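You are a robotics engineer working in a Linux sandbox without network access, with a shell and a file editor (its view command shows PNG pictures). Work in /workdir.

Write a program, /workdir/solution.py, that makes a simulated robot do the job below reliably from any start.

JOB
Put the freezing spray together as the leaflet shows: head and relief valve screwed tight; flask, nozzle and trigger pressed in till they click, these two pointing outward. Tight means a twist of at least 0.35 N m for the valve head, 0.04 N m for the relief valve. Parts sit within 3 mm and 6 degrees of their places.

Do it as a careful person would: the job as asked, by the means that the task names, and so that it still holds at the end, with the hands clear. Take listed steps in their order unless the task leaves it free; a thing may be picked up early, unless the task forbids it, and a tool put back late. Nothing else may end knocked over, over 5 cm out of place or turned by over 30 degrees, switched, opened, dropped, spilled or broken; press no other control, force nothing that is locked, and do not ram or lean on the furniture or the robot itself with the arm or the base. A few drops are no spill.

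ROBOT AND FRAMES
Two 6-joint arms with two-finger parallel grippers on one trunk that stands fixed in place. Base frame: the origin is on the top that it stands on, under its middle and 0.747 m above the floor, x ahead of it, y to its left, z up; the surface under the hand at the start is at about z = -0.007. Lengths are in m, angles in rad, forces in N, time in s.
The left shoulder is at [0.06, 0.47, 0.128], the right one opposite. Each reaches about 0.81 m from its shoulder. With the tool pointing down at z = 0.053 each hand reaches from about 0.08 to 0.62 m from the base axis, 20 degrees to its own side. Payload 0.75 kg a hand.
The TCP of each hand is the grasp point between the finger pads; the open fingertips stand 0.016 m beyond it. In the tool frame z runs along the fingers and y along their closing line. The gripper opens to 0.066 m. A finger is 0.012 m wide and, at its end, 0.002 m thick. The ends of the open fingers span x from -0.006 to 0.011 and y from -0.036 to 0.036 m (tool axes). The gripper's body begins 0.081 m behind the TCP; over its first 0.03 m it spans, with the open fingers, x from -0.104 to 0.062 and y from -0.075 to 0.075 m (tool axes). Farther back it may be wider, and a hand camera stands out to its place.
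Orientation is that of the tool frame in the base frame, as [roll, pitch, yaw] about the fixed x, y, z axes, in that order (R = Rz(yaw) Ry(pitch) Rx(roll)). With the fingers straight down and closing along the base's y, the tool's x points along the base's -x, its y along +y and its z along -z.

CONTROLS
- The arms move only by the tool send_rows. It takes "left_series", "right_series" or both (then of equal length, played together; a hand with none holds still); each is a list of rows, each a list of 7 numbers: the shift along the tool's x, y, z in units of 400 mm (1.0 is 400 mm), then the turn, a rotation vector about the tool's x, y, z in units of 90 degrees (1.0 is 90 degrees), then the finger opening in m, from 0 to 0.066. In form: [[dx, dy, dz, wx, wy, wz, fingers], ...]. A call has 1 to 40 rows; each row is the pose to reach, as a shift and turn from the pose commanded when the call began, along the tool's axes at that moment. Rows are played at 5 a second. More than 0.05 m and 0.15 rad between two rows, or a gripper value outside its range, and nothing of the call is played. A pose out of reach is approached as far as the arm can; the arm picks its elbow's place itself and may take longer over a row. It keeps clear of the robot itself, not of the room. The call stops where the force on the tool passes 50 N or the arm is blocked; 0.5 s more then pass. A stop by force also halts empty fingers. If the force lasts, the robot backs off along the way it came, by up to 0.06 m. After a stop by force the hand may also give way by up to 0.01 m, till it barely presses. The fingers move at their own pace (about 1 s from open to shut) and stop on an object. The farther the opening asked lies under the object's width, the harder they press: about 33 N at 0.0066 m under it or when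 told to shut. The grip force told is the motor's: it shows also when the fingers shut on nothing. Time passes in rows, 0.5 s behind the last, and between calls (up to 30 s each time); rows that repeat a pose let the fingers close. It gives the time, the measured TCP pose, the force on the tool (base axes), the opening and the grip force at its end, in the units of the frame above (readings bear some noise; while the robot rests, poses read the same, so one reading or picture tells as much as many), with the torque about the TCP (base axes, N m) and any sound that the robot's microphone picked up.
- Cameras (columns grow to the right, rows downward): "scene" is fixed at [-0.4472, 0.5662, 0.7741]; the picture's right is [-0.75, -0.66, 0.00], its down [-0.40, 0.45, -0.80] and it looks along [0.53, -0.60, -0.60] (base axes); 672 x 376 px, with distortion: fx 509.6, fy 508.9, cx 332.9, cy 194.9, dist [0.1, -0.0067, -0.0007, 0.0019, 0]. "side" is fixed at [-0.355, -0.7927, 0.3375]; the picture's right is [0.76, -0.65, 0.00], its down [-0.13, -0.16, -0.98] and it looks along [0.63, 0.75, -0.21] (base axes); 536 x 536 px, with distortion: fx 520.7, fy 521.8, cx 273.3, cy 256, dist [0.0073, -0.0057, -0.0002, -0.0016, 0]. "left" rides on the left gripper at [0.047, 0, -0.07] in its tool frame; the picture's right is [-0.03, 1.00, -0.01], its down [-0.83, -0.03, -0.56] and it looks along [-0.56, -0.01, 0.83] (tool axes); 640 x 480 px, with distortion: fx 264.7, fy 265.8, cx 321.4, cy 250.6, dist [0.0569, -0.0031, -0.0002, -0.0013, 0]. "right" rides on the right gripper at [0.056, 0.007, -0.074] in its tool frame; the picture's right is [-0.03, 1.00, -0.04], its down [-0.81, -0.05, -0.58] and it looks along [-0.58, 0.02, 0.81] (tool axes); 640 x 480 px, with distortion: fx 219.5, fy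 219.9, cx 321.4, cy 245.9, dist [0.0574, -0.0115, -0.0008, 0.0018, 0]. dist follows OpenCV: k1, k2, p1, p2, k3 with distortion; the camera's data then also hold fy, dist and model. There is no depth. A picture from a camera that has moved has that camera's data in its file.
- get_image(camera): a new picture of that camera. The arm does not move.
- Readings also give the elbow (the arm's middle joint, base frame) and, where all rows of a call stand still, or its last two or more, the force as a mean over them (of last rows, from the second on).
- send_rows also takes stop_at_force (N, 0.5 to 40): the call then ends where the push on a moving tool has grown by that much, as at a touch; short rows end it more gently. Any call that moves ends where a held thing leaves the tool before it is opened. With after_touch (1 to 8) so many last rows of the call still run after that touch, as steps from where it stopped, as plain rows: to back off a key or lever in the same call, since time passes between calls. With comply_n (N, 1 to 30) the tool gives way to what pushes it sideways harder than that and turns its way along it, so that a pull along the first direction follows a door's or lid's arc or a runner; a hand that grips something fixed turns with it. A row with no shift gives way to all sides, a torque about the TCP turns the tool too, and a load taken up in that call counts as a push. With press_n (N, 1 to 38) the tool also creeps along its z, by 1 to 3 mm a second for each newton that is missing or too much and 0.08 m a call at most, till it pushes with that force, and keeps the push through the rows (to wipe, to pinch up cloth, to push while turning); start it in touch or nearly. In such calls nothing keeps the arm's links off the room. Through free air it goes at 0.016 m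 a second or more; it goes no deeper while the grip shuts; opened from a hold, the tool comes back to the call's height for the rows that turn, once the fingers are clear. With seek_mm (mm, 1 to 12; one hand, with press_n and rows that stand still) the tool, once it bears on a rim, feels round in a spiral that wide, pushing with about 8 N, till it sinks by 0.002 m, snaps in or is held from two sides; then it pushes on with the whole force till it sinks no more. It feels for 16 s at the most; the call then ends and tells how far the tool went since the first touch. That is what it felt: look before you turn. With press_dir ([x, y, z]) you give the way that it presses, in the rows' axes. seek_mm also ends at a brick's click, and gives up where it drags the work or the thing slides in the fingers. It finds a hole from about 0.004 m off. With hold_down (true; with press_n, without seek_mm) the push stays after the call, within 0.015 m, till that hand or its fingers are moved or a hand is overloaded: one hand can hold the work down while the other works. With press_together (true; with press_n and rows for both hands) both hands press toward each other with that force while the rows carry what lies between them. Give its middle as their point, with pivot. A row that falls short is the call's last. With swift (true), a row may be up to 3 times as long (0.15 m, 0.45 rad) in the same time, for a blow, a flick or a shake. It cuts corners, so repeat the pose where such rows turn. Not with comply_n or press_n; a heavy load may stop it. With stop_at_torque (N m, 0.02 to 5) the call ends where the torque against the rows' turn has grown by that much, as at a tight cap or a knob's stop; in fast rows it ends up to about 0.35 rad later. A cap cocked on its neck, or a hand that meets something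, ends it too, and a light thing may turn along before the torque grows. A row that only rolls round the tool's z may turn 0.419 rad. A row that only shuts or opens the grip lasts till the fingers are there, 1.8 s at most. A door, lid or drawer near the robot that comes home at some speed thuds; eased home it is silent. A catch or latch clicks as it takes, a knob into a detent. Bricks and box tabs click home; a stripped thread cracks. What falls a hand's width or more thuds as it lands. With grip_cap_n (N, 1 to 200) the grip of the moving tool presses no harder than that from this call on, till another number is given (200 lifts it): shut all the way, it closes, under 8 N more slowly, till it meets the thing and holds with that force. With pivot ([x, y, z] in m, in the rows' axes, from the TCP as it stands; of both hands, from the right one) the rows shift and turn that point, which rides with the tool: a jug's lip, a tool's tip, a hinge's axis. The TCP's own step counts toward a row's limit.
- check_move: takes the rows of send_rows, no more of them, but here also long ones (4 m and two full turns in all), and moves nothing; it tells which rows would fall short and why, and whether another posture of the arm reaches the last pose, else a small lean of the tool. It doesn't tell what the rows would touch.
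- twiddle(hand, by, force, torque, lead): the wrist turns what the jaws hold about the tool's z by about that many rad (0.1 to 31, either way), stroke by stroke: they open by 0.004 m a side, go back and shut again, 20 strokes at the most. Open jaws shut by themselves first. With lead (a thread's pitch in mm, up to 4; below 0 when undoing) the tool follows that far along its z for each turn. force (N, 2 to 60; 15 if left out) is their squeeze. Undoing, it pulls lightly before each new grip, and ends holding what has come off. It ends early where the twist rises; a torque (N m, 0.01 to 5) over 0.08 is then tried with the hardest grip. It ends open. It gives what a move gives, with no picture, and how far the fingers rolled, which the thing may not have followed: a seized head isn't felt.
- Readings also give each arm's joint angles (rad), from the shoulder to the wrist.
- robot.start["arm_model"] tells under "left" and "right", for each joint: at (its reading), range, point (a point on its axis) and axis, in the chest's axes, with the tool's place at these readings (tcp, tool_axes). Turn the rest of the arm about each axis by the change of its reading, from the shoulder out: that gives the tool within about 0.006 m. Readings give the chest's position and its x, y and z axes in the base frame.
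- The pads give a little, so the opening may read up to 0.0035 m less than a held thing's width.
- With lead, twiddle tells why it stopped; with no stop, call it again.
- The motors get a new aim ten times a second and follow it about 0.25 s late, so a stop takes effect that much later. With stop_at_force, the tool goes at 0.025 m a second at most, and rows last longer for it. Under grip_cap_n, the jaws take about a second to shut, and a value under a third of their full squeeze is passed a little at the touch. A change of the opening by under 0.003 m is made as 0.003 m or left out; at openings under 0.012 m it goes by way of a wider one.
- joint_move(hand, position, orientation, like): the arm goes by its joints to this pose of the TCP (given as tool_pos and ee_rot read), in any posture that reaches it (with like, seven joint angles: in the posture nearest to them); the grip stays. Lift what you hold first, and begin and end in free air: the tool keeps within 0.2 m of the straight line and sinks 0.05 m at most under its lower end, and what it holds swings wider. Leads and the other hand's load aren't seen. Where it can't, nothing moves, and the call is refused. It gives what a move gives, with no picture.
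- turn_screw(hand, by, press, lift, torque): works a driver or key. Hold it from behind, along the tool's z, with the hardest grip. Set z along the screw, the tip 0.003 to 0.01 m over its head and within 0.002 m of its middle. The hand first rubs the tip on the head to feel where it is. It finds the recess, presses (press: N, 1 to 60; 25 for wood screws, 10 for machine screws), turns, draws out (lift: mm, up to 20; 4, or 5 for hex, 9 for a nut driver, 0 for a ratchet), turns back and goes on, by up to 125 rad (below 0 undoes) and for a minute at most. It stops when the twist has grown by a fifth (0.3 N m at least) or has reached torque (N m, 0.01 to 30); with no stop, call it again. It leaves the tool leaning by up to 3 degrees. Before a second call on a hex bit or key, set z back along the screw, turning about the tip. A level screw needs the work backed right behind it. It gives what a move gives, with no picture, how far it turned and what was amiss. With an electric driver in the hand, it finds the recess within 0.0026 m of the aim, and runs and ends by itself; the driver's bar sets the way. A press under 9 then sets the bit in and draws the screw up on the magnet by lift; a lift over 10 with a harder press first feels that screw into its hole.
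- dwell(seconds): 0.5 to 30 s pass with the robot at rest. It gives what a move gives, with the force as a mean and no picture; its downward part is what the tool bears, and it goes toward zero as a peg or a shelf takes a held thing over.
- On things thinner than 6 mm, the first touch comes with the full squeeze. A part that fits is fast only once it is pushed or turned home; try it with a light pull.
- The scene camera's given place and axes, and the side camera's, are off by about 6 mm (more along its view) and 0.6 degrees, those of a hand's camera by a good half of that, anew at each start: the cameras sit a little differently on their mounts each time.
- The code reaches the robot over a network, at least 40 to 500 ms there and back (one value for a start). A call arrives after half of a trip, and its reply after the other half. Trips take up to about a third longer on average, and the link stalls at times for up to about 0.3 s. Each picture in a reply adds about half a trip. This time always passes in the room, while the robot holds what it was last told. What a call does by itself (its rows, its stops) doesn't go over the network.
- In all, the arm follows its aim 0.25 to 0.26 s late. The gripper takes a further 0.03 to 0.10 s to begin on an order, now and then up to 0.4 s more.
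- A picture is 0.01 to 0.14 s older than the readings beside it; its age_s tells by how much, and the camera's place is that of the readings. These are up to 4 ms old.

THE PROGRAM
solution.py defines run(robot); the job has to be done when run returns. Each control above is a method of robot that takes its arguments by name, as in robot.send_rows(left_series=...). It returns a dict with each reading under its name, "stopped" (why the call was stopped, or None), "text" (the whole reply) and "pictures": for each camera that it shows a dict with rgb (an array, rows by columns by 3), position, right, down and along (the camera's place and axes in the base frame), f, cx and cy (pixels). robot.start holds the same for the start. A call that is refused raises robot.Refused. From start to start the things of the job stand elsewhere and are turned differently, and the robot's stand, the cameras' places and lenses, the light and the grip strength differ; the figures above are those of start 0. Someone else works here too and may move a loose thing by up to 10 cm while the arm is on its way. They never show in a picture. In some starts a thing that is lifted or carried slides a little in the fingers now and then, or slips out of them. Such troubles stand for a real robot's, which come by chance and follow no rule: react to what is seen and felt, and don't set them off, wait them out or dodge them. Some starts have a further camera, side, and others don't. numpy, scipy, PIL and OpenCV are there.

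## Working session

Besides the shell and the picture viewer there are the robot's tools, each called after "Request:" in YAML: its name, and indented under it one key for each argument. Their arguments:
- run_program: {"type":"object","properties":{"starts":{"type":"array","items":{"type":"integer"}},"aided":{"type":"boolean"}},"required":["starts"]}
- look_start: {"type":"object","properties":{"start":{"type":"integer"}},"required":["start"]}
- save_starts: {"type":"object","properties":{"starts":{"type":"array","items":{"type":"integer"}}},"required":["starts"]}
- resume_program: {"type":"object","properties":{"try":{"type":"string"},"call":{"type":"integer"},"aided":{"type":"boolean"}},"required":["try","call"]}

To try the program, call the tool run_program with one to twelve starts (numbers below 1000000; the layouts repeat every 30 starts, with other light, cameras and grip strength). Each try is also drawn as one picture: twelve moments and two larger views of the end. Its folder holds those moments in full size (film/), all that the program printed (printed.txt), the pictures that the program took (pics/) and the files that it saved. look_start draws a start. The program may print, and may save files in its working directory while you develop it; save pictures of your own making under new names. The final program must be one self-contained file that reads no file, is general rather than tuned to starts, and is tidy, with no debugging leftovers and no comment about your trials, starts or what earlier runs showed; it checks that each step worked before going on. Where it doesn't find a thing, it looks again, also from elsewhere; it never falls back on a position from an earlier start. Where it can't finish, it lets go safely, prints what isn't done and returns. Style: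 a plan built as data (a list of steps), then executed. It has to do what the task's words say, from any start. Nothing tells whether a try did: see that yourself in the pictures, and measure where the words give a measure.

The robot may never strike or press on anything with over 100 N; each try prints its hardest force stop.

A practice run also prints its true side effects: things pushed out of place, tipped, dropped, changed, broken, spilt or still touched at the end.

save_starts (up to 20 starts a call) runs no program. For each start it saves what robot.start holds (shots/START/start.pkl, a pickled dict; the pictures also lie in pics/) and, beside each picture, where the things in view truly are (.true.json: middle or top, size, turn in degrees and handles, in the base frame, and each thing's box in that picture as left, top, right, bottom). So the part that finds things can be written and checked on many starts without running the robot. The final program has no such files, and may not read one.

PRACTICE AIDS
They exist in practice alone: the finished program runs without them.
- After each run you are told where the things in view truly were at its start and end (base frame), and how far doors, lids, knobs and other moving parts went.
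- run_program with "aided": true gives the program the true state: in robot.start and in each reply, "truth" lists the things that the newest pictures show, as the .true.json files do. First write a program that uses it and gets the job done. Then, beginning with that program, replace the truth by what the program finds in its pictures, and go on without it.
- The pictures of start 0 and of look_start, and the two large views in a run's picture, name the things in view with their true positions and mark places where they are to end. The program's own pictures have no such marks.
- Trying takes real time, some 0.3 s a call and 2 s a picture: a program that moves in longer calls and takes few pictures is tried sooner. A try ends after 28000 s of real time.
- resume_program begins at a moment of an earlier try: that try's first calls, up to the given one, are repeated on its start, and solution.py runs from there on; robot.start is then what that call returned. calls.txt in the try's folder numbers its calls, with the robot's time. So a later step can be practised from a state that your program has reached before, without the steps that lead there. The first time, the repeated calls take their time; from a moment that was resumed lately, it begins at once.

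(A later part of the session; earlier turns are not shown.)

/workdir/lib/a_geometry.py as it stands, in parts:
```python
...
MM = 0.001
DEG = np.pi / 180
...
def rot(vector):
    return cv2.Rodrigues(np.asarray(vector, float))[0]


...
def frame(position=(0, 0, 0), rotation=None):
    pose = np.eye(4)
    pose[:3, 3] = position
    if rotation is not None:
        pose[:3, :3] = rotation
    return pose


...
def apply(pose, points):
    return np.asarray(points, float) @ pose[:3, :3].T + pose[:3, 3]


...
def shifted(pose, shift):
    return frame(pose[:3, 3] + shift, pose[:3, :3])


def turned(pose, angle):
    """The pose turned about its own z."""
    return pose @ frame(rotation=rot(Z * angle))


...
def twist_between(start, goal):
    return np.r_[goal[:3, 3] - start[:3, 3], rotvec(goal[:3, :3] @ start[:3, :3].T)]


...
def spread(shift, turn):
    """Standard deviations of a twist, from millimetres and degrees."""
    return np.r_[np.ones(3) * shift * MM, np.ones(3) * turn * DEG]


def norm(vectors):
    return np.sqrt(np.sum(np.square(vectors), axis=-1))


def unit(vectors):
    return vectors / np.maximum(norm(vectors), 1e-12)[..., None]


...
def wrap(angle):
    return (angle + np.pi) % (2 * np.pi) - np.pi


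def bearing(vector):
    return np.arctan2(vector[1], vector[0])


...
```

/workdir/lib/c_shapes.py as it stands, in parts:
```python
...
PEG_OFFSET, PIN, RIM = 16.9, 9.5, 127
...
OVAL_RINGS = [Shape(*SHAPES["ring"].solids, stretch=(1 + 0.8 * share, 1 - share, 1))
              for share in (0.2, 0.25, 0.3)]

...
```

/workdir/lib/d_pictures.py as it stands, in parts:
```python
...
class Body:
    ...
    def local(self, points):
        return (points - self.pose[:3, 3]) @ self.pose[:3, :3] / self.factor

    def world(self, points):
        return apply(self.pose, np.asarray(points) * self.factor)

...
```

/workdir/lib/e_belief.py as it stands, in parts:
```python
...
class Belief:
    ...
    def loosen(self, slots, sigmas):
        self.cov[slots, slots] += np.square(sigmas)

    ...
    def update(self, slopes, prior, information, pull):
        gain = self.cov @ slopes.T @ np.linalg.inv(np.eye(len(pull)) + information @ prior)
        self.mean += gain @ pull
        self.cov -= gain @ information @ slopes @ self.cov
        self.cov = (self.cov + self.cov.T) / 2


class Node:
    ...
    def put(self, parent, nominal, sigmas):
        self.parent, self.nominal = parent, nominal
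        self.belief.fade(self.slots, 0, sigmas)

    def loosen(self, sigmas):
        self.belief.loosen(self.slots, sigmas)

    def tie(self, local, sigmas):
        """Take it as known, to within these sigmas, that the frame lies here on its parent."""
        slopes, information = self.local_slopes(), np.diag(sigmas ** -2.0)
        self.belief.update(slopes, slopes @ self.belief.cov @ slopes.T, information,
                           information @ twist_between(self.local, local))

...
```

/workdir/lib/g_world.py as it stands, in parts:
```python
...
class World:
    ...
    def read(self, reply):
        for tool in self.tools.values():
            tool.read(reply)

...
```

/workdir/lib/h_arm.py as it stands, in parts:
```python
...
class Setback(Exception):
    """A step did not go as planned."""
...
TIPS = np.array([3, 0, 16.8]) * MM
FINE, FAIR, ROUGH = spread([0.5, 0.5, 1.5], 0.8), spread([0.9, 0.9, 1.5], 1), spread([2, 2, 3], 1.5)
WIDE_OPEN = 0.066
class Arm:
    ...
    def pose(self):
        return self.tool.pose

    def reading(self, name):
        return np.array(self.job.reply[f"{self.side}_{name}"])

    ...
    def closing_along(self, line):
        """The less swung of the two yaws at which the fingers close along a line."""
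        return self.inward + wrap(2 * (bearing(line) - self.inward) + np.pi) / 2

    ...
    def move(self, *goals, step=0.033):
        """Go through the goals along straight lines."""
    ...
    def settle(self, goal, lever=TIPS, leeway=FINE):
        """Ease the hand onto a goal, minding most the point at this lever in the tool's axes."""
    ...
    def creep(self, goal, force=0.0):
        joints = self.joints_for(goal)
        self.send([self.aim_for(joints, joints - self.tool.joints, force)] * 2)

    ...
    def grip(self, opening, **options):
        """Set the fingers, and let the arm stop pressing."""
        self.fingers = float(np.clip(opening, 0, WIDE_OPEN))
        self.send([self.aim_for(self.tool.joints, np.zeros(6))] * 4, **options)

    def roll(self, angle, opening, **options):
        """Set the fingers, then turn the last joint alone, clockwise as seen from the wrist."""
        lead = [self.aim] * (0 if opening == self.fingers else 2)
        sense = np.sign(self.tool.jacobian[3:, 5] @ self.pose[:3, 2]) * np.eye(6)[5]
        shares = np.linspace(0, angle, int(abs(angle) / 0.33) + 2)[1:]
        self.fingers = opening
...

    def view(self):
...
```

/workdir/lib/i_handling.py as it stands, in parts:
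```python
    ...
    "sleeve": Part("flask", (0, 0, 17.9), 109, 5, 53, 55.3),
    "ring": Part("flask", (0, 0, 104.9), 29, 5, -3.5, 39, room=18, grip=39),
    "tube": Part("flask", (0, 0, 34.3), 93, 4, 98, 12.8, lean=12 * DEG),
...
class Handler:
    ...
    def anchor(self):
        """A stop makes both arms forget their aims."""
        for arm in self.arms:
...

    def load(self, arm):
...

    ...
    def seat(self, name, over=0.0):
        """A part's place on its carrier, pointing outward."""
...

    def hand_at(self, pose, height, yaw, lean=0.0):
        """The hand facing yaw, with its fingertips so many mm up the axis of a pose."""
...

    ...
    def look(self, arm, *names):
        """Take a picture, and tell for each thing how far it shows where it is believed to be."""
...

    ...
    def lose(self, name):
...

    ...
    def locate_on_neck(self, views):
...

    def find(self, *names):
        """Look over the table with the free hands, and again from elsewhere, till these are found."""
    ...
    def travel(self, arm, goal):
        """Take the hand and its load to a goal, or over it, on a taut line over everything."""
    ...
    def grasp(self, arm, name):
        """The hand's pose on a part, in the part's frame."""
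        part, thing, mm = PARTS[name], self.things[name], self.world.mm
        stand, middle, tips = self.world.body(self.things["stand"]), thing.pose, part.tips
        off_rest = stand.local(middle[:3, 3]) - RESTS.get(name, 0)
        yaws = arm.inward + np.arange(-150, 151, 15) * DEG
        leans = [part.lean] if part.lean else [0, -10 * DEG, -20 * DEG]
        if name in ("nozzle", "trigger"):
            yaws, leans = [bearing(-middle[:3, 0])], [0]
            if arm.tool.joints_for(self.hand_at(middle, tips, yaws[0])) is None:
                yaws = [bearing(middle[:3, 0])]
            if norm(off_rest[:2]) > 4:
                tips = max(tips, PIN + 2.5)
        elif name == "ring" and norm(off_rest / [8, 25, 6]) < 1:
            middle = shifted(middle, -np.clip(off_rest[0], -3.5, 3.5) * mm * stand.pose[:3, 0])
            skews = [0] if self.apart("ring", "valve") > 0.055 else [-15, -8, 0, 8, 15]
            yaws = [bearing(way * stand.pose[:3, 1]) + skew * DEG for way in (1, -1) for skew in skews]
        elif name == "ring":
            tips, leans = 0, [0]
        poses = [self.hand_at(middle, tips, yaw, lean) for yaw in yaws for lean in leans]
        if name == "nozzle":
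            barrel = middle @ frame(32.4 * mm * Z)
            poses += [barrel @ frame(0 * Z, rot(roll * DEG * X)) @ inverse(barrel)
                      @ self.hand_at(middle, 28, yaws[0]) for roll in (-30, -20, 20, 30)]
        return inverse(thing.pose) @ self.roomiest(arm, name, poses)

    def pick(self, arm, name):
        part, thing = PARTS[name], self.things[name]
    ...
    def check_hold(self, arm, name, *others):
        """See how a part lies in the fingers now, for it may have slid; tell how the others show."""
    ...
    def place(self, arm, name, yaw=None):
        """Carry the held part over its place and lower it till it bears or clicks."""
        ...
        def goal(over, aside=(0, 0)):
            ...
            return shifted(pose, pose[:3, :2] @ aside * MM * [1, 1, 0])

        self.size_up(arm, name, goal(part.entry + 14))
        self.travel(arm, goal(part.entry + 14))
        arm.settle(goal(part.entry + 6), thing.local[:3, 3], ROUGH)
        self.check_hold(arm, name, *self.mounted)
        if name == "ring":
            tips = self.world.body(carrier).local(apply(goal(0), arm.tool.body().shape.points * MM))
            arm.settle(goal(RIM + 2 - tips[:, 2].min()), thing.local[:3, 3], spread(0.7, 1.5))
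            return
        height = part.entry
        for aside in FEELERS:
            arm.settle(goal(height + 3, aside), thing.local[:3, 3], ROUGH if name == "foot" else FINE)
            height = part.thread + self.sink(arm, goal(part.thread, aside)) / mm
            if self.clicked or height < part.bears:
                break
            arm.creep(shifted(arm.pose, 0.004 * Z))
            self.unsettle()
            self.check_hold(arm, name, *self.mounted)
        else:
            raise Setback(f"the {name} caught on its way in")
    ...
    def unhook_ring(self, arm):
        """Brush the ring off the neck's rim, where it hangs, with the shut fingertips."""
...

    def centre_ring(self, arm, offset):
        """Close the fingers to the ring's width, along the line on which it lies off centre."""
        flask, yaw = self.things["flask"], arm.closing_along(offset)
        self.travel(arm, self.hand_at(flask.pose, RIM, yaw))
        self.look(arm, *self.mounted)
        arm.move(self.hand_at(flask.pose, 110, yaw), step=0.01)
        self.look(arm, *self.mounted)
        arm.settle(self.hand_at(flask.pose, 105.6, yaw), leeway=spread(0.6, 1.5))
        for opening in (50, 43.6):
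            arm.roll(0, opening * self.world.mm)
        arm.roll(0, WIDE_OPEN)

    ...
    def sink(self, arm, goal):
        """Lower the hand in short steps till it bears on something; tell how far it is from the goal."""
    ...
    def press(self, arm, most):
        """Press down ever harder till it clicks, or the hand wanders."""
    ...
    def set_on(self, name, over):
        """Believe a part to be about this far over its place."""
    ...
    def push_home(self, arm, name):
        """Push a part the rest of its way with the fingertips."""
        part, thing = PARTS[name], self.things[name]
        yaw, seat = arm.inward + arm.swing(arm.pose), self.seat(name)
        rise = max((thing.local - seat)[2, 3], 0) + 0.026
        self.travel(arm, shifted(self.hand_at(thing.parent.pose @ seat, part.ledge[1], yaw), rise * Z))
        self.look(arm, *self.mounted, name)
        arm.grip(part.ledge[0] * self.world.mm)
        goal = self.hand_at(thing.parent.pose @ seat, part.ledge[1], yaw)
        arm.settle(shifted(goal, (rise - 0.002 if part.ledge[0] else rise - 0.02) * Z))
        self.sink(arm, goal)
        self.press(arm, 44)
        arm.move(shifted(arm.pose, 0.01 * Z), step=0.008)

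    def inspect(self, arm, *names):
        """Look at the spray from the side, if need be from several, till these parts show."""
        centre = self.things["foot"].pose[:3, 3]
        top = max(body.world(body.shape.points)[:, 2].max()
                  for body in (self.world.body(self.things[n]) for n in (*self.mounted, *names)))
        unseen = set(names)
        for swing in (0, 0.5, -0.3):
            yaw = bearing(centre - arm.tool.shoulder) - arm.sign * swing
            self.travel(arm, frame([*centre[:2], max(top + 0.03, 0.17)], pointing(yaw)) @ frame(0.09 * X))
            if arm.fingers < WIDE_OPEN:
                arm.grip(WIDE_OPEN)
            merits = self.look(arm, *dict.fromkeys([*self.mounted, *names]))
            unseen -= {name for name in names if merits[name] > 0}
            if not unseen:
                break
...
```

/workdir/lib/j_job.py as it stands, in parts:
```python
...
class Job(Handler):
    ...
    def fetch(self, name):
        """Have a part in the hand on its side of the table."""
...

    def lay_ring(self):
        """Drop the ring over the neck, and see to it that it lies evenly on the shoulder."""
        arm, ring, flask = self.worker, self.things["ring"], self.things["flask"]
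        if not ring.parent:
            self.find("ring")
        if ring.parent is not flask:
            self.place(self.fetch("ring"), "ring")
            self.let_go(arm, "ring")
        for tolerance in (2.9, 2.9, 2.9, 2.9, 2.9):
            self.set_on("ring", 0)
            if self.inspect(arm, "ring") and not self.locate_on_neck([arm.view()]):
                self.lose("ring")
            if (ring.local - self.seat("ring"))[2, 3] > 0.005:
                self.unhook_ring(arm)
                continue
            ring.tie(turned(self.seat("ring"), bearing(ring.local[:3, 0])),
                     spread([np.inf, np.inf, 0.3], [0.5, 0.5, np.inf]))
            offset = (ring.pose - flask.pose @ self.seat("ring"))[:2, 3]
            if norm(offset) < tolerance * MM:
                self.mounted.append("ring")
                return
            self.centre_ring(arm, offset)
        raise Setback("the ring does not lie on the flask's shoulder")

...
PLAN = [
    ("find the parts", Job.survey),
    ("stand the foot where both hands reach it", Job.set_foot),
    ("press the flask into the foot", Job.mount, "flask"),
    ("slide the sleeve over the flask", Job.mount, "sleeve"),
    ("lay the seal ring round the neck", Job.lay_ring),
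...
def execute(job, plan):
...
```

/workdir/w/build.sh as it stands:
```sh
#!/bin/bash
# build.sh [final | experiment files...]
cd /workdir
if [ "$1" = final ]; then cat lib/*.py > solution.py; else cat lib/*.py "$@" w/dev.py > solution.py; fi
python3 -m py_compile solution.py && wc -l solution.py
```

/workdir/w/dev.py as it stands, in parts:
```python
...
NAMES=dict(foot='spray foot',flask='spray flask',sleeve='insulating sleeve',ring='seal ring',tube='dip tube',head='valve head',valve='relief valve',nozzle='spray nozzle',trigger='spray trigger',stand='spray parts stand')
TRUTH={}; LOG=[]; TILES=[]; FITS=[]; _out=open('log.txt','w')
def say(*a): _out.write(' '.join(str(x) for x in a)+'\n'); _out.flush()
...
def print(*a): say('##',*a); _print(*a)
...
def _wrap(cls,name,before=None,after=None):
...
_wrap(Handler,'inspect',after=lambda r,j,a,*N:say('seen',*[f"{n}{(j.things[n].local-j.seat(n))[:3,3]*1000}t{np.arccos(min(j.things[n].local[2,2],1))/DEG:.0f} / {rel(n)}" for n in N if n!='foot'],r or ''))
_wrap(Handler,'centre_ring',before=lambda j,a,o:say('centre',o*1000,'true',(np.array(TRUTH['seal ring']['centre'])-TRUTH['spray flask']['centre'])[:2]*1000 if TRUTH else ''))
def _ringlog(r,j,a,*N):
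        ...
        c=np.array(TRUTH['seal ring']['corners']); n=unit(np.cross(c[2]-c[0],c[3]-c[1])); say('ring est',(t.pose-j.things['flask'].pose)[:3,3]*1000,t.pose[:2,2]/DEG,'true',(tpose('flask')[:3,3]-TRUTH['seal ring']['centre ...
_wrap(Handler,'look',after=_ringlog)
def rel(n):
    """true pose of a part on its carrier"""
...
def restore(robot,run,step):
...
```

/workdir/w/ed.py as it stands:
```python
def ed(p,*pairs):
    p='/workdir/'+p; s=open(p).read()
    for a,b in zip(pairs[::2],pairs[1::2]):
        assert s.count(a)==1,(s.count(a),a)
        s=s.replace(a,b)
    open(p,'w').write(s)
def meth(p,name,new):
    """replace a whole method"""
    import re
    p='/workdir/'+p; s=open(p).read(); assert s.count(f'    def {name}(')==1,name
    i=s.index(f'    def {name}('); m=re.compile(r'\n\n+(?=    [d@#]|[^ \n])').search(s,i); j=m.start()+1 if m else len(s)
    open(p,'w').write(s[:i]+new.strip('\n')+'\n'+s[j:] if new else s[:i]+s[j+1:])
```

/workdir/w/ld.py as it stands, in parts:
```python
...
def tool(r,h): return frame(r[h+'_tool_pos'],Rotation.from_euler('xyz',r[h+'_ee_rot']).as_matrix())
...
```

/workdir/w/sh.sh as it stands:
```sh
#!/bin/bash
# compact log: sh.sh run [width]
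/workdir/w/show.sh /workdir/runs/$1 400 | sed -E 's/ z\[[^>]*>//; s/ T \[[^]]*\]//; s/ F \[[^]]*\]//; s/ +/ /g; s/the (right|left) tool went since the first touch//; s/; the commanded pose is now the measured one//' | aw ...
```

```bash
cd /workdir && export OMP_NUM_THREADS=1 OPENBLAS_NUM_THREADS=1; cat > w/pt.py <<'E'
# pt.py run from to part : calls with the part's true pose on the head
import pickle,sys,numpy as np
np.set_printoptions(precision=1,suppress=True,linewidth=200)
L=pickle.load(open(f'/workdir/runs/{sys.argv[1]}/log.pkl','rb')); T={}; n=sys.argv[4]; last=None
for i,r in enumerate(L):
    T.update({t['name'].split()[-1]:t for t in r.get('truth',[])})
    if not int(sys.argv[2])<=i<=int(sys.argv[3]) or 'time' not in r: continue
    h=r['kw'].get('hand') or('left' if 'left_series' in r['kw'] else 'right'); k=T['stand']['size'][0]/.22; t,H=T[n],T['head']
    a=np.radians(t['yaw']+180*(n=='trigger')); p=np.r_[t['centre'][:2],t['foot_top_z'][0]+.05*k*(n=='trigger')]+np.array([np.cos(a),np.sin(a),0])*k*dict(nozzle=-.0285,trigger=-.0155).get(n,0)
    b=np.radians(H['yaw']); s=np.r_[H['centre'][:2],H['foot_top_z'][0]+.0382*k]+np.array([np.cos(b),np.sin(b),0])*k*dict(nozzle=.0169,trigger=-.0169).get(n,0)
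    print(i,h[0],np.array(r[h+'_tool_pos'])*1000,f"Fz{r[h+'_ft_force'][2]:.0f} op{r[h+'_opening']*1000:.1f} |",((p-s)*1000).round(),f"y{(t['yaw']-H['yaw']+180)%360-180:.0f} t{t['tilt']} H{H['yaw']:.0f} t{H['tilt']}",r.get('heard') or '')
E
python3 w/pt.py 057_start20 524 566 trigger | sed -E 's/ +/ /g'; grep -n "fit 5[12][0-9]r trigger" runs/057_start20/log.txt | cut -c1-110
```

```text
524 r [113.5 -8.8 190.8] Fz-2 op11.9 | [ 1. -1. 13.] y0 t2 H9 t0 
525 r [113.5 -8.8 190.8] Fz1 op11.9 | [ 1. -1. 13.] y0 t2 H9 t0 
526 r [113.6 -8.8 189.9] Fz-2 op11.9 | [ 1. -1. 12.] y0 t3 H9 t0 
527 r [112.5 -7.6 189.7] Fz3 op11.9 | [-1. -0. 12.] y0 t3 H9 t0 
528 r [113.5 -7.8 189.8] Fz5 op11.9 | [ 1. -0. 12.] y0 t2 H9 t0 
529 r [113. -7.8 189.8] Fz-1 op11.9 | [-0. -0. 13.] y0 t3 H9 t0 
530 r [113. -7.9 189.5] Fz-0 op11.9 | [-0. -0. 13.] y0 t3 H9 t0 
531 r [112.3 -8.9 184.3] Fz5 op11.9 | [-1. -1. 8.] y0 t3 H9 t0 
532 r [112.6 -8.6 181.4] Fz6 op11.9 | [-0. -0. 5.] y0 t3 H9 t0 
533 r [112.6 -8. 179.6] Fz5 op11.9 | [-0. -0. 3.] y0 t3 H9 t0 
534 r [112.9 -8.2 178.8] Fz6 op11.9 | [-0. -0. 2.] y0 t3 H9 t0 
535 r [112.6 -8.7 177. ] Fz7 op11.9 | [-0. -0. 1.] y0 t2 H9 t0 
536 r [112.6 -8.4 176.8] Fz15 op11.9 | [-0. -0. 1.] y0 t2 H9 t0 
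537 r [112.5 -8.3 176.7] Fz17 op11.9 | [-0. -0. 0.] y0 t3 H9 t0 
538 r [112.5 -8.3 176.7] Fz18 op11.9 | [-0. -0. 0.] y0 t3 H9 t0 
539 r [112.5 -8.6 176.6] Fz21 op11.9 | [-0. -0. 0.] y0 t3 H9 t0 
540 r [112.4 -8.7 176.5] Fz16 op11.9 | [-0. -0. 0.] y0 t3 H9 t0 
541 r [112.4 -9.1 176.6] Fz25 op11.9 | [-0. -0. 0.] y0 t3 H9 t0 
542 r [112.5 -9.5 177. ] Fz10 op11.9 | [-0. -0. 1.] y0 t3 H9 t0 
543 r [112.3 -10.5 174.8] Fz6 op29.0 | [ 2. 0. -2.] y-7 t6 H9 t0 
544 r [112.5 -12.2 205.5] Fz-9 op29.0 | [ 2. 0. -2.] y-7 t6 H9 t0 
545 r [111.1 -10.4 212.5] Fz-8 op29.0 | [ 2. 0. -2.] y-7 t6 H9 t0 
547 r [111.5 -10.1 211.4] Fz8 op0.0 | [ 2. -0. -2.] y-8 t6 H9 t0 
548 r [110.5 -10. 191. ] Fz6 op0.0 | [ 2. -0. -2.] y-8 t6 H9 t0 
549 r [110.7 -10.3 191.9] Fz1 op0.0 | [ 2. -0. -2.] y-8 t6 H9 t0 
550 r [111.3 -9.7 191.8] Fz1 op0.0 | [ 2. -0. -2.] y-8 t6 H9 t0 
551 r [111.3 -9.7 191.8] Fz-1 op0.0 | [ 2. -0. -2.] y-9 t6 H9 t0 
552 r [111.3 -9.7 191.8] Fz-7 op0.0 | [ 2. -0. -2.] y-9 t6 H9 t0 
553 r [111.4 -8.7 193.4] Fz-3 op0.0 | [ 2. -0. -2.] y-9 t6 H9 t0 
554 r [111.2 -10.1 191.1] Fz-2 op0.0 | [ 2. -0. -2.] y-9 t6 H9 t0 
555 r [110.8 -8.9 192.1] Fz-7 op0.0 | [ 2. -0. -2.] y-9 t6 H9 t0 
556 r [114.5 -8.1 190.1] Fz7 op0.0 | [ 2. -1. -2.] y-10 t6 H9 t0 
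557 r [114.4 -9.3 187.4] Fz5 op0.0 | [ 2. -1. -2.] y-10 t5 H9 t0 
558 r [114.5 -8.7 186.8] Fz6 op0.0 | [ 1. -1. -1.] y-10 t4 H9 t0 
559 r [114.6 -8.9 186.2] Fz12 op0.0 | [ 0. -1. 0.] y-10 t1 H9 t0 
560 r [114.7 -8.8 186.1] Fz16 op0.0 | [ 0. -1. 0.] y-10 t1 H9 t0 
561 r [114.7 -9. 186. ] Fz6 op0.0 | [0. 0. 0.] y-10 t1 H9 t0 
562 r [114.8 -8.6 186. ] Fz22 op0.0 | [0. 0. 0.] y-10 t1 H9 t0 
563 r [114.8 -8.7 185.9] Fz20 op0.0 | [0. 0. 0.] y-10 t1 H9 t0 
564 r [114.7 -8.9 185.7] Fz22 op0.0 | [0. 0. 0.] y-10 t1 H9 t0 
565 r [114.3 -9.1 184.7] Fz31 op0.0 | [ 0. -1. -1.] y-10 t1 H9 t0 snap
566 r [114.4 -9.2 184.8] Fz9 op0.0 | [ 0. -1. 0.] y-10 t0 H9 t0 
762:    fit 512r trigger sup0.90 seen1.00 len348 m1.3 [-0.1 -0.6  0.7 -0.  -0.2 -0.1]
765:    fit 515r trigger sup0.98 seen0.78 len277 m0.7 [-0.1 -0.2  0.5  1.1 -0.1 -0.4]
767:    fit 517r trigger sup0.99 seen0.82 len293 m0.7 [ 0.  -0.1  0.5  0.9 -0.  -0.1]
770:    fit 519r trigger sup1.00 seen0.82 len293 m0.4 [-0.1 -0.1  0.2  0.1 -0.  -0.1]
776:    fit 522r trigger sup0.99 seen0.83 len296 m0.8 [-0.3 -0.1  0.6  0.  -0.3  0.1]
```

```bash
cd /workdir && cat > w/x2.py <<'E'

def run(robot):
    j=restore(robot,'057_start20',12); j.anchor(); arm=j.worker; t=j.things['trigger']; mm=j.world.mm
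    def P(up): return j.hand_at(t.pose@frame(11*mm*X),14+up,bearing(-t.pose[:3,0]))
    arm.fingers=.03; j.travel(arm,P(30)); t.loosen(spread(0,[0,0,6])); j.look(arm,*j.mounted); print('seen',wrap(bearing(t.local[:3,0])-np.pi)/DEG,rel('trigger'))
    arm.settle(P(0),leeway=FAIR); arm.grip(0); print(arm.tool.opening,rel('trigger'),TRUTH['valve head']['yaw'])
    for a in (-3,-3,-3,-3,3):
        arm.roll(a*DEG,0); print(arm.reading('wrist_torque')[2],arm.tool.opening,rel('trigger'),TRUTH['valve head']['yaw'],TRUTH['spray flask']['yaw'],j.reply.get('heard'))
    arm.grip(.03); print(rel('trigger')); arm.move(P(30)); t.loosen(spread(0,[0,0,6])); j.look(arm,*j.mounted); print('seen',wrap(bearing(t.local[:3,0])-np.pi)/DEG,rel('trigger'))
E
w/build.sh w/x2.py
```

```text
2109 solution.py
```

Request:
resume_program:
  try: "057_start20"
  call: 571
  aided: true

```text
start 20: the program ran to its end; ended at 835 s after 16 calls; force stops 0; side effects: w cryo grip is still touched; picture: runs/059_start20/film.png
truly, at the start (base frame, m): spray foot middle [0.151, 0.09, 0.009], turned -74.0 degrees; insulating sleeve middle [0.256, 0.244, 0.033], turned -58.0 degrees; seal ring middle [0.054, -0.108, 0.014]; dip tube middle [0.126, -0.127, 0.059], turned 130.0 degrees; spray flask middle [0.157, 0.282, 0.058], turned -93.0 degrees; valve head middle [0.032, 0.334, 0.02], turned -54.0 degrees; relief valve middle [0.047, -0.191, 0.019], turned -69.0 degrees; spray nozzle middle [0.058, -0.258, 0.043], turned -88.0 degrees; spray trigger middle [0.131, -0.254, 0.039], turned 90.0 degrees; leaflet middle [0.364, -0.048, 0.138], turned -89.0 degrees; drying beads tub middle [0.557, -0.581, 0.042], turned -92.0 degrees; spray parts stand middle [0.089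, -0.177, 0.047], turned -88.0 degrees
truly, at the end (base frame, m): spray foot middle [0.123, 0.002, 0.009], turned -102.0 degrees; insulating sleeve middle [0.123, 0.002, 0.058], turned -117.0 degrees; seal ring middle [0.12, 0.002, 0.107]; dip tube middle [0.124, 0.002, 0.089], turned 47.0 degrees; spray flask middle [0.123, 0.002, 0.065], turned -163.0 degrees; valve head middle [0.123, 0.002, 0.133], turned 17.0 degrees; relief valve middle [0.123, 0.002, 0.16], turned -50.0 degrees; spray nozzle middle [0.058, -0.259, 0.043], turned -88.0 degrees; spray trigger middle [0.093, -0.005, 0.133], turned 7.0 degrees; spray parts stand middle [0.089, -0.177, 0.047], turned -88.0 degrees; leaflet middle [0.364, -0.048, 0.138], turned -89.0 degrees
seen -9.919370537575695 trigger[0.1 0.3 0.4]y-10t0
0.0107 trigger[0.1 0.3 0.4]y-10t0 9.0
-0.15 0.0107 trigger[-0.   0.4  0.4]y-10t0 11.0 -164.0 None
-0.22 0.0107 trigger[-0.3  0.1  0.4]y-10t0 14.0 -163.0 None
-0.31 0.0107 trigger[-0.5 -0.1  0.4]y-11t0 16.0 -163.0 None
-0.32 0.0107 trigger[0.3 0.  0.4]y-10t1 18.0 -163.0 None
0.03 0.0107 trigger[0.6 0.4 0.4]y-10t1 17.0 -163.0 None
trigger[ 0.3 -0.5  0.4]y-10t0
seen -9.933267009605107 trigger[ 0.3 -0.5  0.4]y-10t0
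17 calls, 74 s, cpu 2 s
```

```bash
cd /workdir && export OMP_NUM_THREADS=1 OPENBLAS_NUM_THREADS=1; python3 - <<'E'
exec(open('w/ed.py').read())
H='lib/i_handling.py'
ed(H,'''        self.sink(arm, goal)
        self.press(arm, 44)
        arm.move(shifted(arm.pose, 0.01 * Z), step=0.008)
''','''        self.sink(arm, goal)
        if not thing.round:
            self.turn_outward(arm, name)
        self.press(arm, 44)
        arm.move(shifted(arm.pose, 0.01 * Z), step=0.008)

    def turn_outward(self, arm, name):
        """Turn a part on its peg till it points outward; once it has clicked it no longer turns."""
        thing = self.things[name]
        for _ in range(6):
            thing.loosen(spread([0.5, 0.5, 1], [2, 2, 5]))
            seen = self.look(arm, *self.mounted, name)[name] > 0
            error = twist_between(self.seat(name), thing.local)[5]
            if self.clicked or seen and abs(error) < 2 * DEG:
                return
            arm.roll(error, arm.fingers)
        raise Setback(f"the {name} does not point outward")
''')
ed('w/dev.py',"_wrap(Handler,'look',after=_ringlog)","""_wrap(Handler,'look',after=_ringlog)
_wrap(Handler,'look',after=lambda r,j,a,*N:[say('yaw',f'{twist_between(j.seat(n),j.things[n].local)[5]/DEG:.1f}',rel(n)) for n in N[-1:] if n in('trigger','nozzle') and j.things[n].parent is j.things['head']])""")
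E
cat > w/x2.py <<'E'

def run(robot):
    j=restore(robot,'057_start20',11); j.anchor(); execute(j,PLAN[11:12])
E
w/build.sh w/x2.py; w/sh.sh 057_start22 150 | sed -n '/== 8/,/== 12/p'
```

```text
2118 solution.py
== 8 screw head call 407 real 783 k 0.973
5 4 7 7 10 3 11 3 9 5 10 5 5 5 2 9 15 32 2 19 20 26 29 26 24 31 36 63 
== 9 screw valve call 478 real 1347 k 0.973
in hand valve swing -75 [ 0.7 0.3 -0.3] [0.1 0.3] op -0.1
sink left 1.7 False
3 1 8 4 5 5 3 6 6 3 4 5 1 3 0 4 1 4 3 17 11 1 6 10 20 
== 10 face call 574 real 2253 k 0.974
search head 1 True [122.5 -5.8 107. ] -13 <head [0.125, -0.007, 0.128] y-14.0 t0
== 11 mount trigger call 577 real 2266 k 0.974
search nozzle 1 False [ 145.9 -181.9 24.2] -106 <nozzle [0.158, -0.218, 0.007] y-49.0 t90
in hand trigger swing -36 [0.2 0.1 6.1] [1.5 0.1] op -1.3
 611 t962.0 {right: 2} [107.2 0.2 173.3] op12.1 g33.6 heard: snap
sink left 1.6 True
seen trigger[-0.1 0. -0. ]t0 / trigger[-0.1 -0.2 -0.5]y2t0 
== 12 mount nozzle call 617 real 2457 k 0.974
```

Request:
resume_program:
  try: "057_start20"
  call: 505
  aided: true

```text
start 20: the program ran to its end; ended at 818 s after 71 calls; force stops 0; side effects: w cryo grip is still touched; picture: runs/060_start20/film.png
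truly, at the start (base frame, m): spray foot middle [0.151, 0.09, 0.009], turned -74.0 degrees; insulating sleeve middle [0.256, 0.244, 0.033], turned -58.0 degrees; seal ring middle [0.054, -0.108, 0.014]; dip tube middle [0.126, -0.127, 0.059], turned 130.0 degrees; spray flask middle [0.157, 0.282, 0.058], turned -93.0 degrees; valve head middle [0.032, 0.334, 0.02], turned -54.0 degrees; relief valve middle [0.047, -0.191, 0.019], turned -69.0 degrees; spray nozzle middle [0.058, -0.258, 0.043], turned -88.0 degrees; spray trigger middle [0.131, -0.254, 0.039], turned 90.0 degrees; leaflet middle [0.364, -0.048, 0.138], turned -89.0 degrees; drying beads tub middle [0.557, -0.581, 0.042], turned -92.0 degrees; spray parts stand middle [0.089, -0.177, 0.047], turned -88.0 degrees
truly, at the end (base frame, m): spray foot middle [0.122, 0.002, 0.009], turned -103.0 degrees; insulating sleeve middle [0.122, 0.002, 0.058], turned -117.0 degrees; seal ring middle [0.119, 0.003, 0.107]; dip tube middle [0.123, 0.002, 0.089], turned 45.0 degrees; spray flask middle [0.122, 0.002, 0.066], turned -164.0 degrees; valve head middle [0.122, 0.002, 0.133], turned 9.0 degrees; relief valve middle [0.122, 0.002, 0.16], turned -58.0 degrees; spray nozzle middle [0.058, -0.259, 0.043], turned -88.0 degrees; spray trigger middle [0.091, -0.003, 0.133], turned 10.0 degrees; spray parts stand middle [0.089, -0.177, 0.047], turned -88.0 degrees; leaflet middle [0.364, -0.048, 0.138], turned -89.0 degrees
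The spray is put together.
72 calls, 145 s, cpu 6 s
```

```bash
cd /workdir && grep -E "^yaw|^sink|heard|^seen" runs/060_start20/log.txt | cut -c1-150; python3 w/ring.py 057_start22 057_start20 | cut -c1-70
```

```text
sink left 2.1 False
yaw 1.5 trigger[ 1.8  0.1 -1.6]y2t6
sink left -0.1 False
yaw 0.8 trigger[-0.2  0.2  1.4]y1t1
  570 t808.8  {right: 3} [112.4  -8.5 186.1] F [3.3, 15.1, 31.9] T [-0.46, 0.19, 0.02] op0.0 g24.3 heard: snap
yaw 1.0 trigger[-0.2  0.2  0.4]y1t0
seen trigger[0.  0.1 0.2]t1 / trigger[-0.2  0.2  0.4]y1t0 
057_start22 call headz centre circum r radii zmin zmax
[278.    0.    2.   -1.  -20.    1.7  -1.3  21.6  20.2  20.2  23.   23
[335.    0.    0.6  -1.  -20.    0.6  -1.1  21.7  20.5  21.5  22.4  22
[392.   -8.8   0.7  -1.  -20.    1.1  -0.7  21.7  20.4  21.2  22.6  23
[449.  -16.2   0.9  -1.1 -19.6   1.   -1.1  21.7  20.3  21.   22.4  23
[506.  -17.3  -0.2  -2.5 -19.2   1.1  -2.8  22.1  19.6  20.7  22.7  25
[564.2 -17.9  -0.9  -2.3 -19.5   0.5  -3.   22.3  19.8  20.5  23.3  25
[621.5 -17.2  -1.   -2.6 -19.    0.3  -3.1  22.2  19.7  20.4  23.4  25
[677.5 -17.2  -1.   -2.4 -19.2   0.   -2.6  22.1  19.8  20.5  23.4  24
[705.  -18.   -1.   -2.  -20.   -0.4  -1.8  21.8  20.2  20.6  23.3  23
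057_start20 call headz centre circum r radii zmin zmax
[225.    0.    0.   -1.  -19.   -0.5  -1.7  21.5  19.9  20.6  22.5  23
[282.   -4.8   0.4  -1.4 -19.   -0.3  -1.7  21.5  20.   20.7  22.4  23
[339.  -14.6   0.1  -2.  -19.2  -0.1  -2.   21.5  19.7  20.6  22.5  23
[396.  -17.9  -1.9  -3.  -19.2  -1.2  -2.8  22.   19.4  19.9  24.2  24
[453.8 -17.5  -1.7  -2.8 -19.4  -1.6  -2.6  22.   19.2  19.8  24.   24
[512.  -17.9  -2.7  -0.8 -19.8  -2.8  -0.9  22.   19.2  19.8  24.2  24
[569.  -17.   -3.    0.4 -19.   -3.1   0.2  21.9  19.2  19.8  24.1  24
[625.5 -17.8  -3.    0.4 -19.8  -3.2  -0.1  21.9  19.4  19.8  24.2  24
[653.  -18.   -3.    0.  -20.   -3.3  -0.5  21.7  19.2  19.8  24.2  24
```

```bash
cd /workdir && cat > w/rt.py <<'E'
# rt.py run from to : ring vs head turning
import pickle,numpy as np,sys
np.set_printoptions(precision=1,suppress=True,linewidth=200)
L=pickle.load(open(f'/workdir/runs/{sys.argv[1]}/log.pkl','rb')); T={}; tot=0; last=None; shown=None
for i,r in enumerate(L):
    T.update({t['name'].split()[-1]:t for t in r.get('truth',[])})
    if not int(sys.argv[2])<=i<=int(sys.argv[3]) or 'time' not in r: continue
    t,f,h=T['ring'],T['flask'],T['head']; a=h['yaw']-f['yaw']; tot+=0 if last is None else (a-last+180)%360-180; last=a
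    o=np.r_[(np.array(f['centre'][:2])+2*np.array(h['centre'][:2]))/3,f['foot_top_z'][1]]
    c=(np.array(t['corners'])-o)*1000; s=np.linalg.lstsq(np.c_[2*c[:,:2],np.ones(4)],(c[:,:2]**2).sum(1),rcond=None)[0]
    w='left' if 'left_series' in r['kw'] else 'right'
    if shown is None or abs(tot-shown)>=float(sys.argv[4]):
        shown=tot; print(i,f"{tot:.0f} hz{(h['foot_top_z'][0]-o[2])*1000:.0f} t{h['tilt']},{f['tilt']}",((t['centre']-o)*1000)[:2],s[:2],f"r{np.sqrt(s[2]+s[0]**2+s[1]**2):.1f} T{r[w+'_wrist_torque'][2]}")
E
grep -E "^== (8|9)" runs/057_start20/log.txt; python3 w/rt.py 057_start20 335 385 3 | sed -E 's/ +/ /g'; python3 w/rt.py 057_start22 435 480 3 | sed -E 's/ +/ /g'
```

```text
== 8 screw head call 319 real 598 k 0.960
== 9 screw valve call 378 real 1000 k 0.960
336 0 hz-13 t0,0 [ 0. -2.] [-0.4 -1.6] r21.3 T0.01
337 -89 hz-14 t0,0 [ 0. -2.] [-0.4 -1.6] r21.3 T0.02
342 -176 hz-15 t0,0 [ 0.3 -1.3] [-0.1 -1.6] r21.3 T0.09
345 -266 hz-15 t0,0 [ 0.3 -2. ] [-0.4 -1.9] r21.2 T0.07
350 -356 hz-16 t0,0 [ 0. -2.] [ 0.3 -1.9] r21.2 T0.04
353 -446 hz-16 t0,0 [ 0. -2.] [-0.1 -2.1] r21.5 T0.1
356 -535 hz-17 t0,0 [ 0. -2.] [-0.1 -2.1] r21.5 T0.07
359 -624 hz-17 t0,0 [ 0. -2.] [ 0.7 -1.8] r21.3 T0.04
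362 -652 hz-17 t0,0 [ 1. -2.] [ 0.4 -2. ] r21.4 T0.09
363 -682 hz-17 t0,0 [ 1. -3.] [ 0.5 -2.9] r21.8 T0.12
364 -709 hz-17 t0,0 [-1. -3.] [-0.5 -3. ] r21.8 T0.35
374 -713 hz-18 t0,0 [-2. -3.] [-1.7 -2.7] r22.3 T0.31
435 0 hz-16 t0,0 [ 1.3 -1. ] [ 0.9 -1.1] r21.6 T0.03
439 -91 hz-15 t0,0 [ 1. -1.] [ 0.5 -1. ] r21.7 T0.11
442 -180 hz-16 t0,0 [ 1. -1.] [ 1. -0.] r21.9 T0.03
446 -270 hz-17 t0,0 [ 1. -0.3] [ 1.5 -0.3] r21.7 T0.09
449 -298 hz-17 t0,0 [ 1. -1.] [ 1.5 -1. ] r21.7 T0.05
450 -328 hz-17 t0,0 [ 2. -0.7] [ 1.5 -0.8] r21.6 T0.1
451 -358 hz-17 t0,0 [1. 0.] [ 1.5 -0.1] r21.6 T0.05
454 -388 hz-18 t0,0 [ 2. -1.] [ 1.5 -0.3] r21.7 T0.05
455 -417 hz-18 t0,0 [ 1. -1.] [ 0.5 -0.3] r21.7 T0.05
456 -447 hz-18 t0,0 [ 1. -1.] [ 1.1 -0.9] r21.6 T0.02
459 -476 hz-18 t0,0 [2. 0.] [ 1.7 -0.3] r21.6 T0.09
460 -502 hz-17 t0,0 [ 1. -2.] [ 1.1 -2.4] r21.8 T0.15
461 -523 hz-18 t0,0 [ 0. -1.] [ 0.5 -2.4] r21.8 T0.32
470 -527 hz-18 t0,0 [ 0. -2.] [ 0.7 -1.8] r21.8 T0.26
472 -530 hz-18 t0,0 [ 0. -2.] [ 1. -2.] r21.6 T0.26
474 -534 hz-18 t0,0 [ 0. -2.] [ 0.2 -2.3] r21.4 T0.31
```

```bash
cd /workdir && export OMP_NUM_THREADS=1 OPENBLAS_NUM_THREADS=1; python3 - <<'E'
exec(open('w/ed.py').read())
H='lib/i_handling.py'; J='lib/j_job.py'
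meth(H,'centre_ring','''
    def ring_offset(self):
        """How far the ring lies off centre, given that it lies flat on the shoulder."""
        ring, seat = self.things["ring"], self.seat("ring")
        ring.tie(turned(seat, bearing(ring.local[:3, 0])),
                 spread([np.inf, np.inf, 0.2], [0.5, 0.5, np.inf]))
        return (ring.pose - ring.parent.pose @ seat)[:3, 3] * [1, 1, 0]

    def centre_ring(self, arm):
        """Nudge the ring to the middle of the shoulder, or the head would squeeze it out."""
        flask, offset, aside = self.things["flask"], self.ring_offset(), np.zeros(3)
        yaw = arm.closing_along(offset)
        self.travel(arm, self.hand_at(flask.pose, RIM, yaw))
        self.look(arm, *self.mounted)
        arm.move(self.hand_at(flask.pose, 110, yaw), step=0.01)
        for tolerance in np.linspace(0.6, 1.2, 14) * MM:
            self.things["ring"].loosen(spread([1.5, 1.5, 0], 0))
            if self.look(arm, *self.mounted, "ring")["ring"] < 0:
                raise Setback("the ring does not lie on the flask's shoulder")
            offset = self.ring_offset()
            if norm(offset) < tolerance:
                return
            if abs(unit(offset) @ arm.pose[:3, 1]) < 0.8:
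                yaw = arm.closing_along(offset)
                arm.move(self.hand_at(flask.pose, 109, yaw))
            aside = np.clip(aside - 0.6 * offset, -0.003, 0.003)
            arm.settle(shifted(self.hand_at(flask.pose, 106.3, yaw), aside), leeway=spread([1, 1, 0.7], 2))
            for opening in (49, 44.5, 60):
                arm.roll(0, opening * self.world.mm)
''')
meth(J,'lay_ring','''
    def lay_ring(self):
        """Drop the ring over the neck, and see to it that it lies evenly on the shoulder."""
        arm, ring = self.worker, self.things["ring"]
        if not ring.parent:
            self.find("ring")
        if ring.parent is not self.things["flask"]:
            self.place(self.fetch("ring"), "ring")
        for _ in range(4):
            self.set_on("ring", 0)
            if self.inspect(arm, "ring") and not self.locate_on_neck([arm.view()]):
                self.lose("ring")
            if (ring.local - self.seat("ring"))[2, 3] < 0.005:
                self.centre_ring(arm)
                self.mounted.append("ring")
                return
            self.unhook_ring(arm)
        raise Setback("the ring hangs on the neck")
''')
ed(H,'''thing.local[:3, 3], spread(0.7, 1.5))
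''','''thing.local[:3, 3], spread(0.7, 1.5))
            arm.roll(0, 49 * mm)
            arm.move(goal(11), step=0.008)  # should it cling to the fingers, it comes off round the neck
            arm.roll(0, WIDE_OPEN)
''','29, 5, -3.5, 39,','29, 5, -6, 39,','[-15, -8, 0, 8, 15]','[-8, 0, 8]',
'''        if name == "ring":
            held[1, 3] = 0
            arm.creep(shifted(arm.pose, 0.007 * Z))
            arm.grip(31 * self.world.mm)  # clear of the bars; flat sides keep it from swivelling
        thing.put(arm.tool, held, spread(1, [1, 2, 1.5]))
        self.gripped = arm.tool.opening
        self.check_hold(arm, name)
        arm.move(shifted(arm.pose, 0.025 * Z), step=0.008)
        self.check_hold(arm, name)
''','''        held[1, 3] *= name != "ring"
        thing.put(arm.tool, held, spread(1, [1, 2, 1.5]))
        self.gripped = arm.tool.opening
        self.check_hold(arm, name)
        arm.move(shifted(arm.pose, 0.025 * Z), step=0.008)
        if apply(grasp, TIPS)[2] < -0.003:
            arm.grip(35 * self.world.mm)  # clear of the bars; flat sides keep the ring from swivelling
        self.check_hold(arm, name)
''')
ed('lib/c_shapes.py','(0.2, 0.25, 0.3)','(0.1, 0.15, 0.2, 0.25)')
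ed('w/dev.py',"""_wrap(Handler,'centre_ring',before=lambda j,a,o:say('centre',o*1000,'true',(np.array(TRUTH['seal ring']['centre'])-TRUTH['spray flask']['centre'])[:2]*1000 if TRUTH else ''))""",
"""def ringoff():
    if not TRUTH: return ''
    o=np.mean([TRUTH[NAMES[n]]['centre'][:2] for n in('flask','sleeve','foot')],0); c=np.array(TRUTH['seal ring']['corners'])[:,:2]-o; s=np.linalg.lstsq(np.c_[2*c,np.ones(4)],(c**2).sum(1),rcond=None)[0]
    return (2*s[:2]+TRUTH['seal ring']['centre'][:2]-o)/3*1000
_wrap(Handler,'ring_offset',after=lambda r,j:say('centre',r[:2]*1000,'true',ringoff(),'line',j.worker.pose[:2,1]))""")
E
grep "^== 5" runs/057_start20/log.txt; cat > w/x2.py <<'E'

def run(robot):
    j=restore(robot,'057_start17',5); j.anchor(); arm=j.worker; j.mounted.remove('ring'); f=j.things['flask']
    for a in (None,0,2.2,4.2,1.2):
        if a is not None:
            d=rot(a*Z)@X; yaw=arm.closing_along(d); arm.move(j.hand_at(f.pose,109,yaw)); arm.settle(shifted(j.hand_at(f.pose,106.5,yaw),.0025*d),leeway=FAIR); arm.roll(0,.045); arm.roll(0,.066)
        j.set_on('ring',0); j.inspect(arm,'ring'); say('centre ---'); j.centre_ring(arm)
E
w/build.sh w/x2.py
```

```text
== 5 mount tube call 201 real 430 k 0.959
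2139 solution.py
```

Request:
resume_program:
  try: "057_start17"
  call: 201
  aided: true

```text
start 17: the program ran to its end; ended at 412 s after 66 calls; force stops 0; side effects: none; picture: runs/061_start17/film.png
truly, at the start (base frame, m): spray foot middle [0.164, 0.03, 0.007], turned -88.0 degrees; insulating sleeve middle [0.117, 0.318, 0.031], turned -124.0 degrees; seal ring middle [0.247, -0.117, 0.012]; dip tube middle [0.315, -0.113, 0.057], turned 87.0 degrees; spray flask middle [0.263, 0.197, 0.057], turned -85.0 degrees; valve head middle [0.168, 0.18, 0.018], turned -83.0 degrees; relief valve middle [0.252, -0.185, 0.017], turned -116.0 degrees; spray nozzle middle [0.241, -0.272, 0.042], turned -90.0 degrees; spray trigger middle [0.319, -0.245, 0.037], turned 108.0 degrees; leaflet middle [0.467, 0.094, 0.124], turned -90.0 degrees; spray parts stand middle [0.276, -0.189, 0.046], turned -90.0 degrees
truly, at the end (base frame, m): spray foot middle [0.126, -0.012, 0.01], turned -50.0 degrees; insulating sleeve middle [0.126, -0.008, 0.06], turned -65.0 degrees; seal ring middle [0.125, -0.006, 0.112]; dip tube middle [0.313, -0.067, 0.008], turned 10.0 degrees; spray flask middle [0.125, -0.009, 0.068], turned -84.0 degrees; valve head middle [0.168, 0.18, 0.018], turned -83.0 degrees; relief valve middle [0.252, -0.188, 0.017], turned -115.0 degrees; spray nozzle middle [0.241, -0.275, 0.042], turned -90.0 degrees; spray trigger middle [0.319, -0.25, 0.035], turned 115.0 degrees; spray parts stand middle [0.276, -0.192, 0.046], turned -90.0 degrees; leaflet middle [0.467, 0.094, 0.124], turned -90.0 degrees
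CRASH ~~~~~~~~~~~~~^^^^^
  File "solution.py", line 1538, in centre_ring
    raise Setback("the ring does not lie on the flask's shoulder")
<run_path>.Setback: the ring does not lie on the flask's shoulder

67 calls, 344 s, cpu 9 s
```

```bash
cd /workdir && grep -E "^centre" runs/061_start17/log.txt | cut -c7-80 | sed -E 's/ +/ /g'
```

```text
 ---
 [-0.4 -0.9] true [-0.2 -1.9] line [-1. 0.1]
 [-0.3 -0.8] true [-0.2 -1.9] line [-0.4 -0.9]
 [-0.5 -1.7] true [-0.9 -2. ] line [-0.4 -0.9]
 [-0.6 -1.6] true [-1.2 -2.3] line [-0.4 -0.9]
 [-0.2 -1.6] true [-0.3 -1.8] line [-0.4 -0.9]
 [-0.1 -1.9] true [ 0. -2.4] line [-0.4 -0.9]
 [-2.4 -3.7] true [-1.7 -3.9] line [-0.4 -0.9]
 [-2.7 -4.4] true [-1.2 -3.4] line [-0.4 -0.9]
 [-1.5 -1.5] true [-1.5 -1.9] line [-0.4 -0.9]
 [-1.2 2.1] true [-0.5 1.7] line [-0.4 -0.9]
 [-0.7 2.9] true [-0.6 2.4] line [-0.5 0.9]
```

```bash
cd /workdir && export OMP_NUM_THREADS=1 OPENBLAS_NUM_THREADS=1; python3 - <<'E'
import pickle,numpy as np
np.set_printoptions(precision=1,suppress=True,linewidth=200)
L=pickle.load(open('runs/061_start17/log.pkl','rb')); pics=[]
for i in range(5,50):
    r=L[i]
    if r['call']=='get_image': pics.append(i); continue
    T={t['name']:t for t in r.get('truth',[])}
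    print(i,np.array(r['right_tool_pos'])*1000,r['right_opening'],r['right_gripper_force'],*[(np.array(T[n]['centre'])*1000).astype(int) for n in('spray flask','seal ring') if n in T],T['spray flask']['tilt'])
print(pics)
E
python3 w/pv.py 061_start17 3 0.5 10 16 40 2>&1 | tail -1
```

```text
5 [126.6 -12.5 156.9] 0.0659 0.0 [127 -13  66] [127 -15 109] 0
7 [127.2 -10.8 128.3] 0.0659 0.1 [127 -13  66] [127 -15 109] 0
9 [127.3 -10.8 126.1] 0.0659 0.1 [127 -13  66] [127 -15 109] 0
10 [127.7 -11.8 124.9] 0.0659 0.0 [127 -13  66] [127 -15 109] 0
11 [128.4 -11.4 124.8] 0.0659 0.0 [127 -13  66] [127 -15 109] 0
12 [129.9 -11.7 124. ] 0.0659 0.0 [127 -13  66] [127 -15 109] 0
13 [128.8 -12.3 123.6] 0.0659 0.1 [127 -13  66] [127 -15 109] 0
14 [127.6 -12.  123.6] 0.049 0.0 [127 -13  66] [127 -15 109] 0
15 [127.2 -12.2 123.6] 0.0442 0.8 [127 -13  66] [126 -15 109] 0
16 [127.1 -11.8 123.6] 0.0594 0.0 [127 -13  66] [126 -15 109] 0
18 [128.9 -10.6 123.7] 0.0594 0.1 [127 -13  66] [126 -15 109] 0
19 [128.7 -10.2 123.7] 0.0489 1.8 [127 -13  65] [126 -15 109] 0
20 [128.1 -12.1 124. ] 0.0442 1.7 [127 -13  65] [126 -15 109] 0
21 [127.5 -13.2 123.8] 0.0591 0.1 [127 -13  66] [126 -15 109] 0
23 [128.  -11.1 123.7] 0.0591 0.1 [127 -13  66] [126 -15 109] 0
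24 [128.  -11.1 123.7] 0.0591 0.0 [127 -13  66] [126 -15 109] 0
25 [128.3  -8.8 123.7] 0.0591 0.1 [127 -13  66] [126 -15 109] 0
26 [128.2  -9.1 123.7] 0.0496 2.4 [127 -13  65] [126 -14 109] 0
27 [128.1  -9.6 123.9] 0.0449 1.2 [127 -13  65] [126 -14 109] 0
28 [127.3 -11.5 123.9] 0.0601 0.1 [127 -13  66] [127 -15 109] 0
30 [128.   -9.7 123.8] 0.0601 0.0 [127 -13  66] [127 -15 109] 0
31 [128.5  -9.6 123.8] 0.0496 1.4 [127 -13  65] [127 -14 109] 0
32 [128.2  -9.6 123.8] 0.0449 1.8 [127 -13  65] [127 -14 109] 0
33 [128.5  -8.  123.9] 0.0601 0.0 [127 -13  66] [127 -15 109] 0
35 [129.2  -9.2 123.8] 0.0601 0.0 [127 -13  66] [127 -15 109] 0
36 [128.9 -10.2 124. ] 0.0496 2.1 [127 -13  66] [127 -15 109] 0
37 [128.9 -10.2 124.2] 0.0449 1.2 [127 -13  65] [127 -14 109] 0
38 [128.8 -10.2 124.2] 0.0599 0.1 [127 -13  66] [126 -16 109] 0
40 [130.8  -9.1 124. ] 0.0599 0.0 [127 -13  66] [126 -16 109] 0
41 [131.   -9.1 124. ] 0.0491 0.9 [127 -13  65] [127 -15 109] 0
42 [131.1  -9.1 124. ] 0.0442 1.0 [127 -13  65] [127 -15 109] 0
43 [130.8 -10.  124. ] 0.0592 0.0 [127 -13  66] [126 -16 109] 0
45 [131.1  -8.9 124. ] 0.0592 0.3 [127 -13  66] [126 -16 109] 0
46 [131.   -8.8 124.1] 0.0483 0.5 [127 -13  65] [127 -15 109] 0
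47 [131.   -8.4 124.1] 0.0449 1.4 [127 -12  66] [127 -15 109] 0
48 [130.7  -9.7 124. ] 0.0595 0.0 [127 -12  66] [126 -14 109] 0
[6, 8, 17, 22, 29, 34, 39, 44, 49]
IndexError: list index out of range
```

```bash
cd /workdir && export OMP_NUM_THREADS=1 OPENBLAS_NUM_THREADS=1; python3 - <<'E'
exec(open('w/ed.py').read())
H='lib/i_handling.py'
ed(H,'aside = np.clip(aside - 0.6 * offset, -0.003, 0.003)','aside = (aside - offset) / 2','flask.pose, 106.3, yaw','flask.pose, 104.3, yaw','self.hand_at(flask.pose, 110, yaw)','self.hand_at(flask.pose, 108, yaw)')
E
w/build.sh w/x2.py
```

```text
2139 solution.py
```

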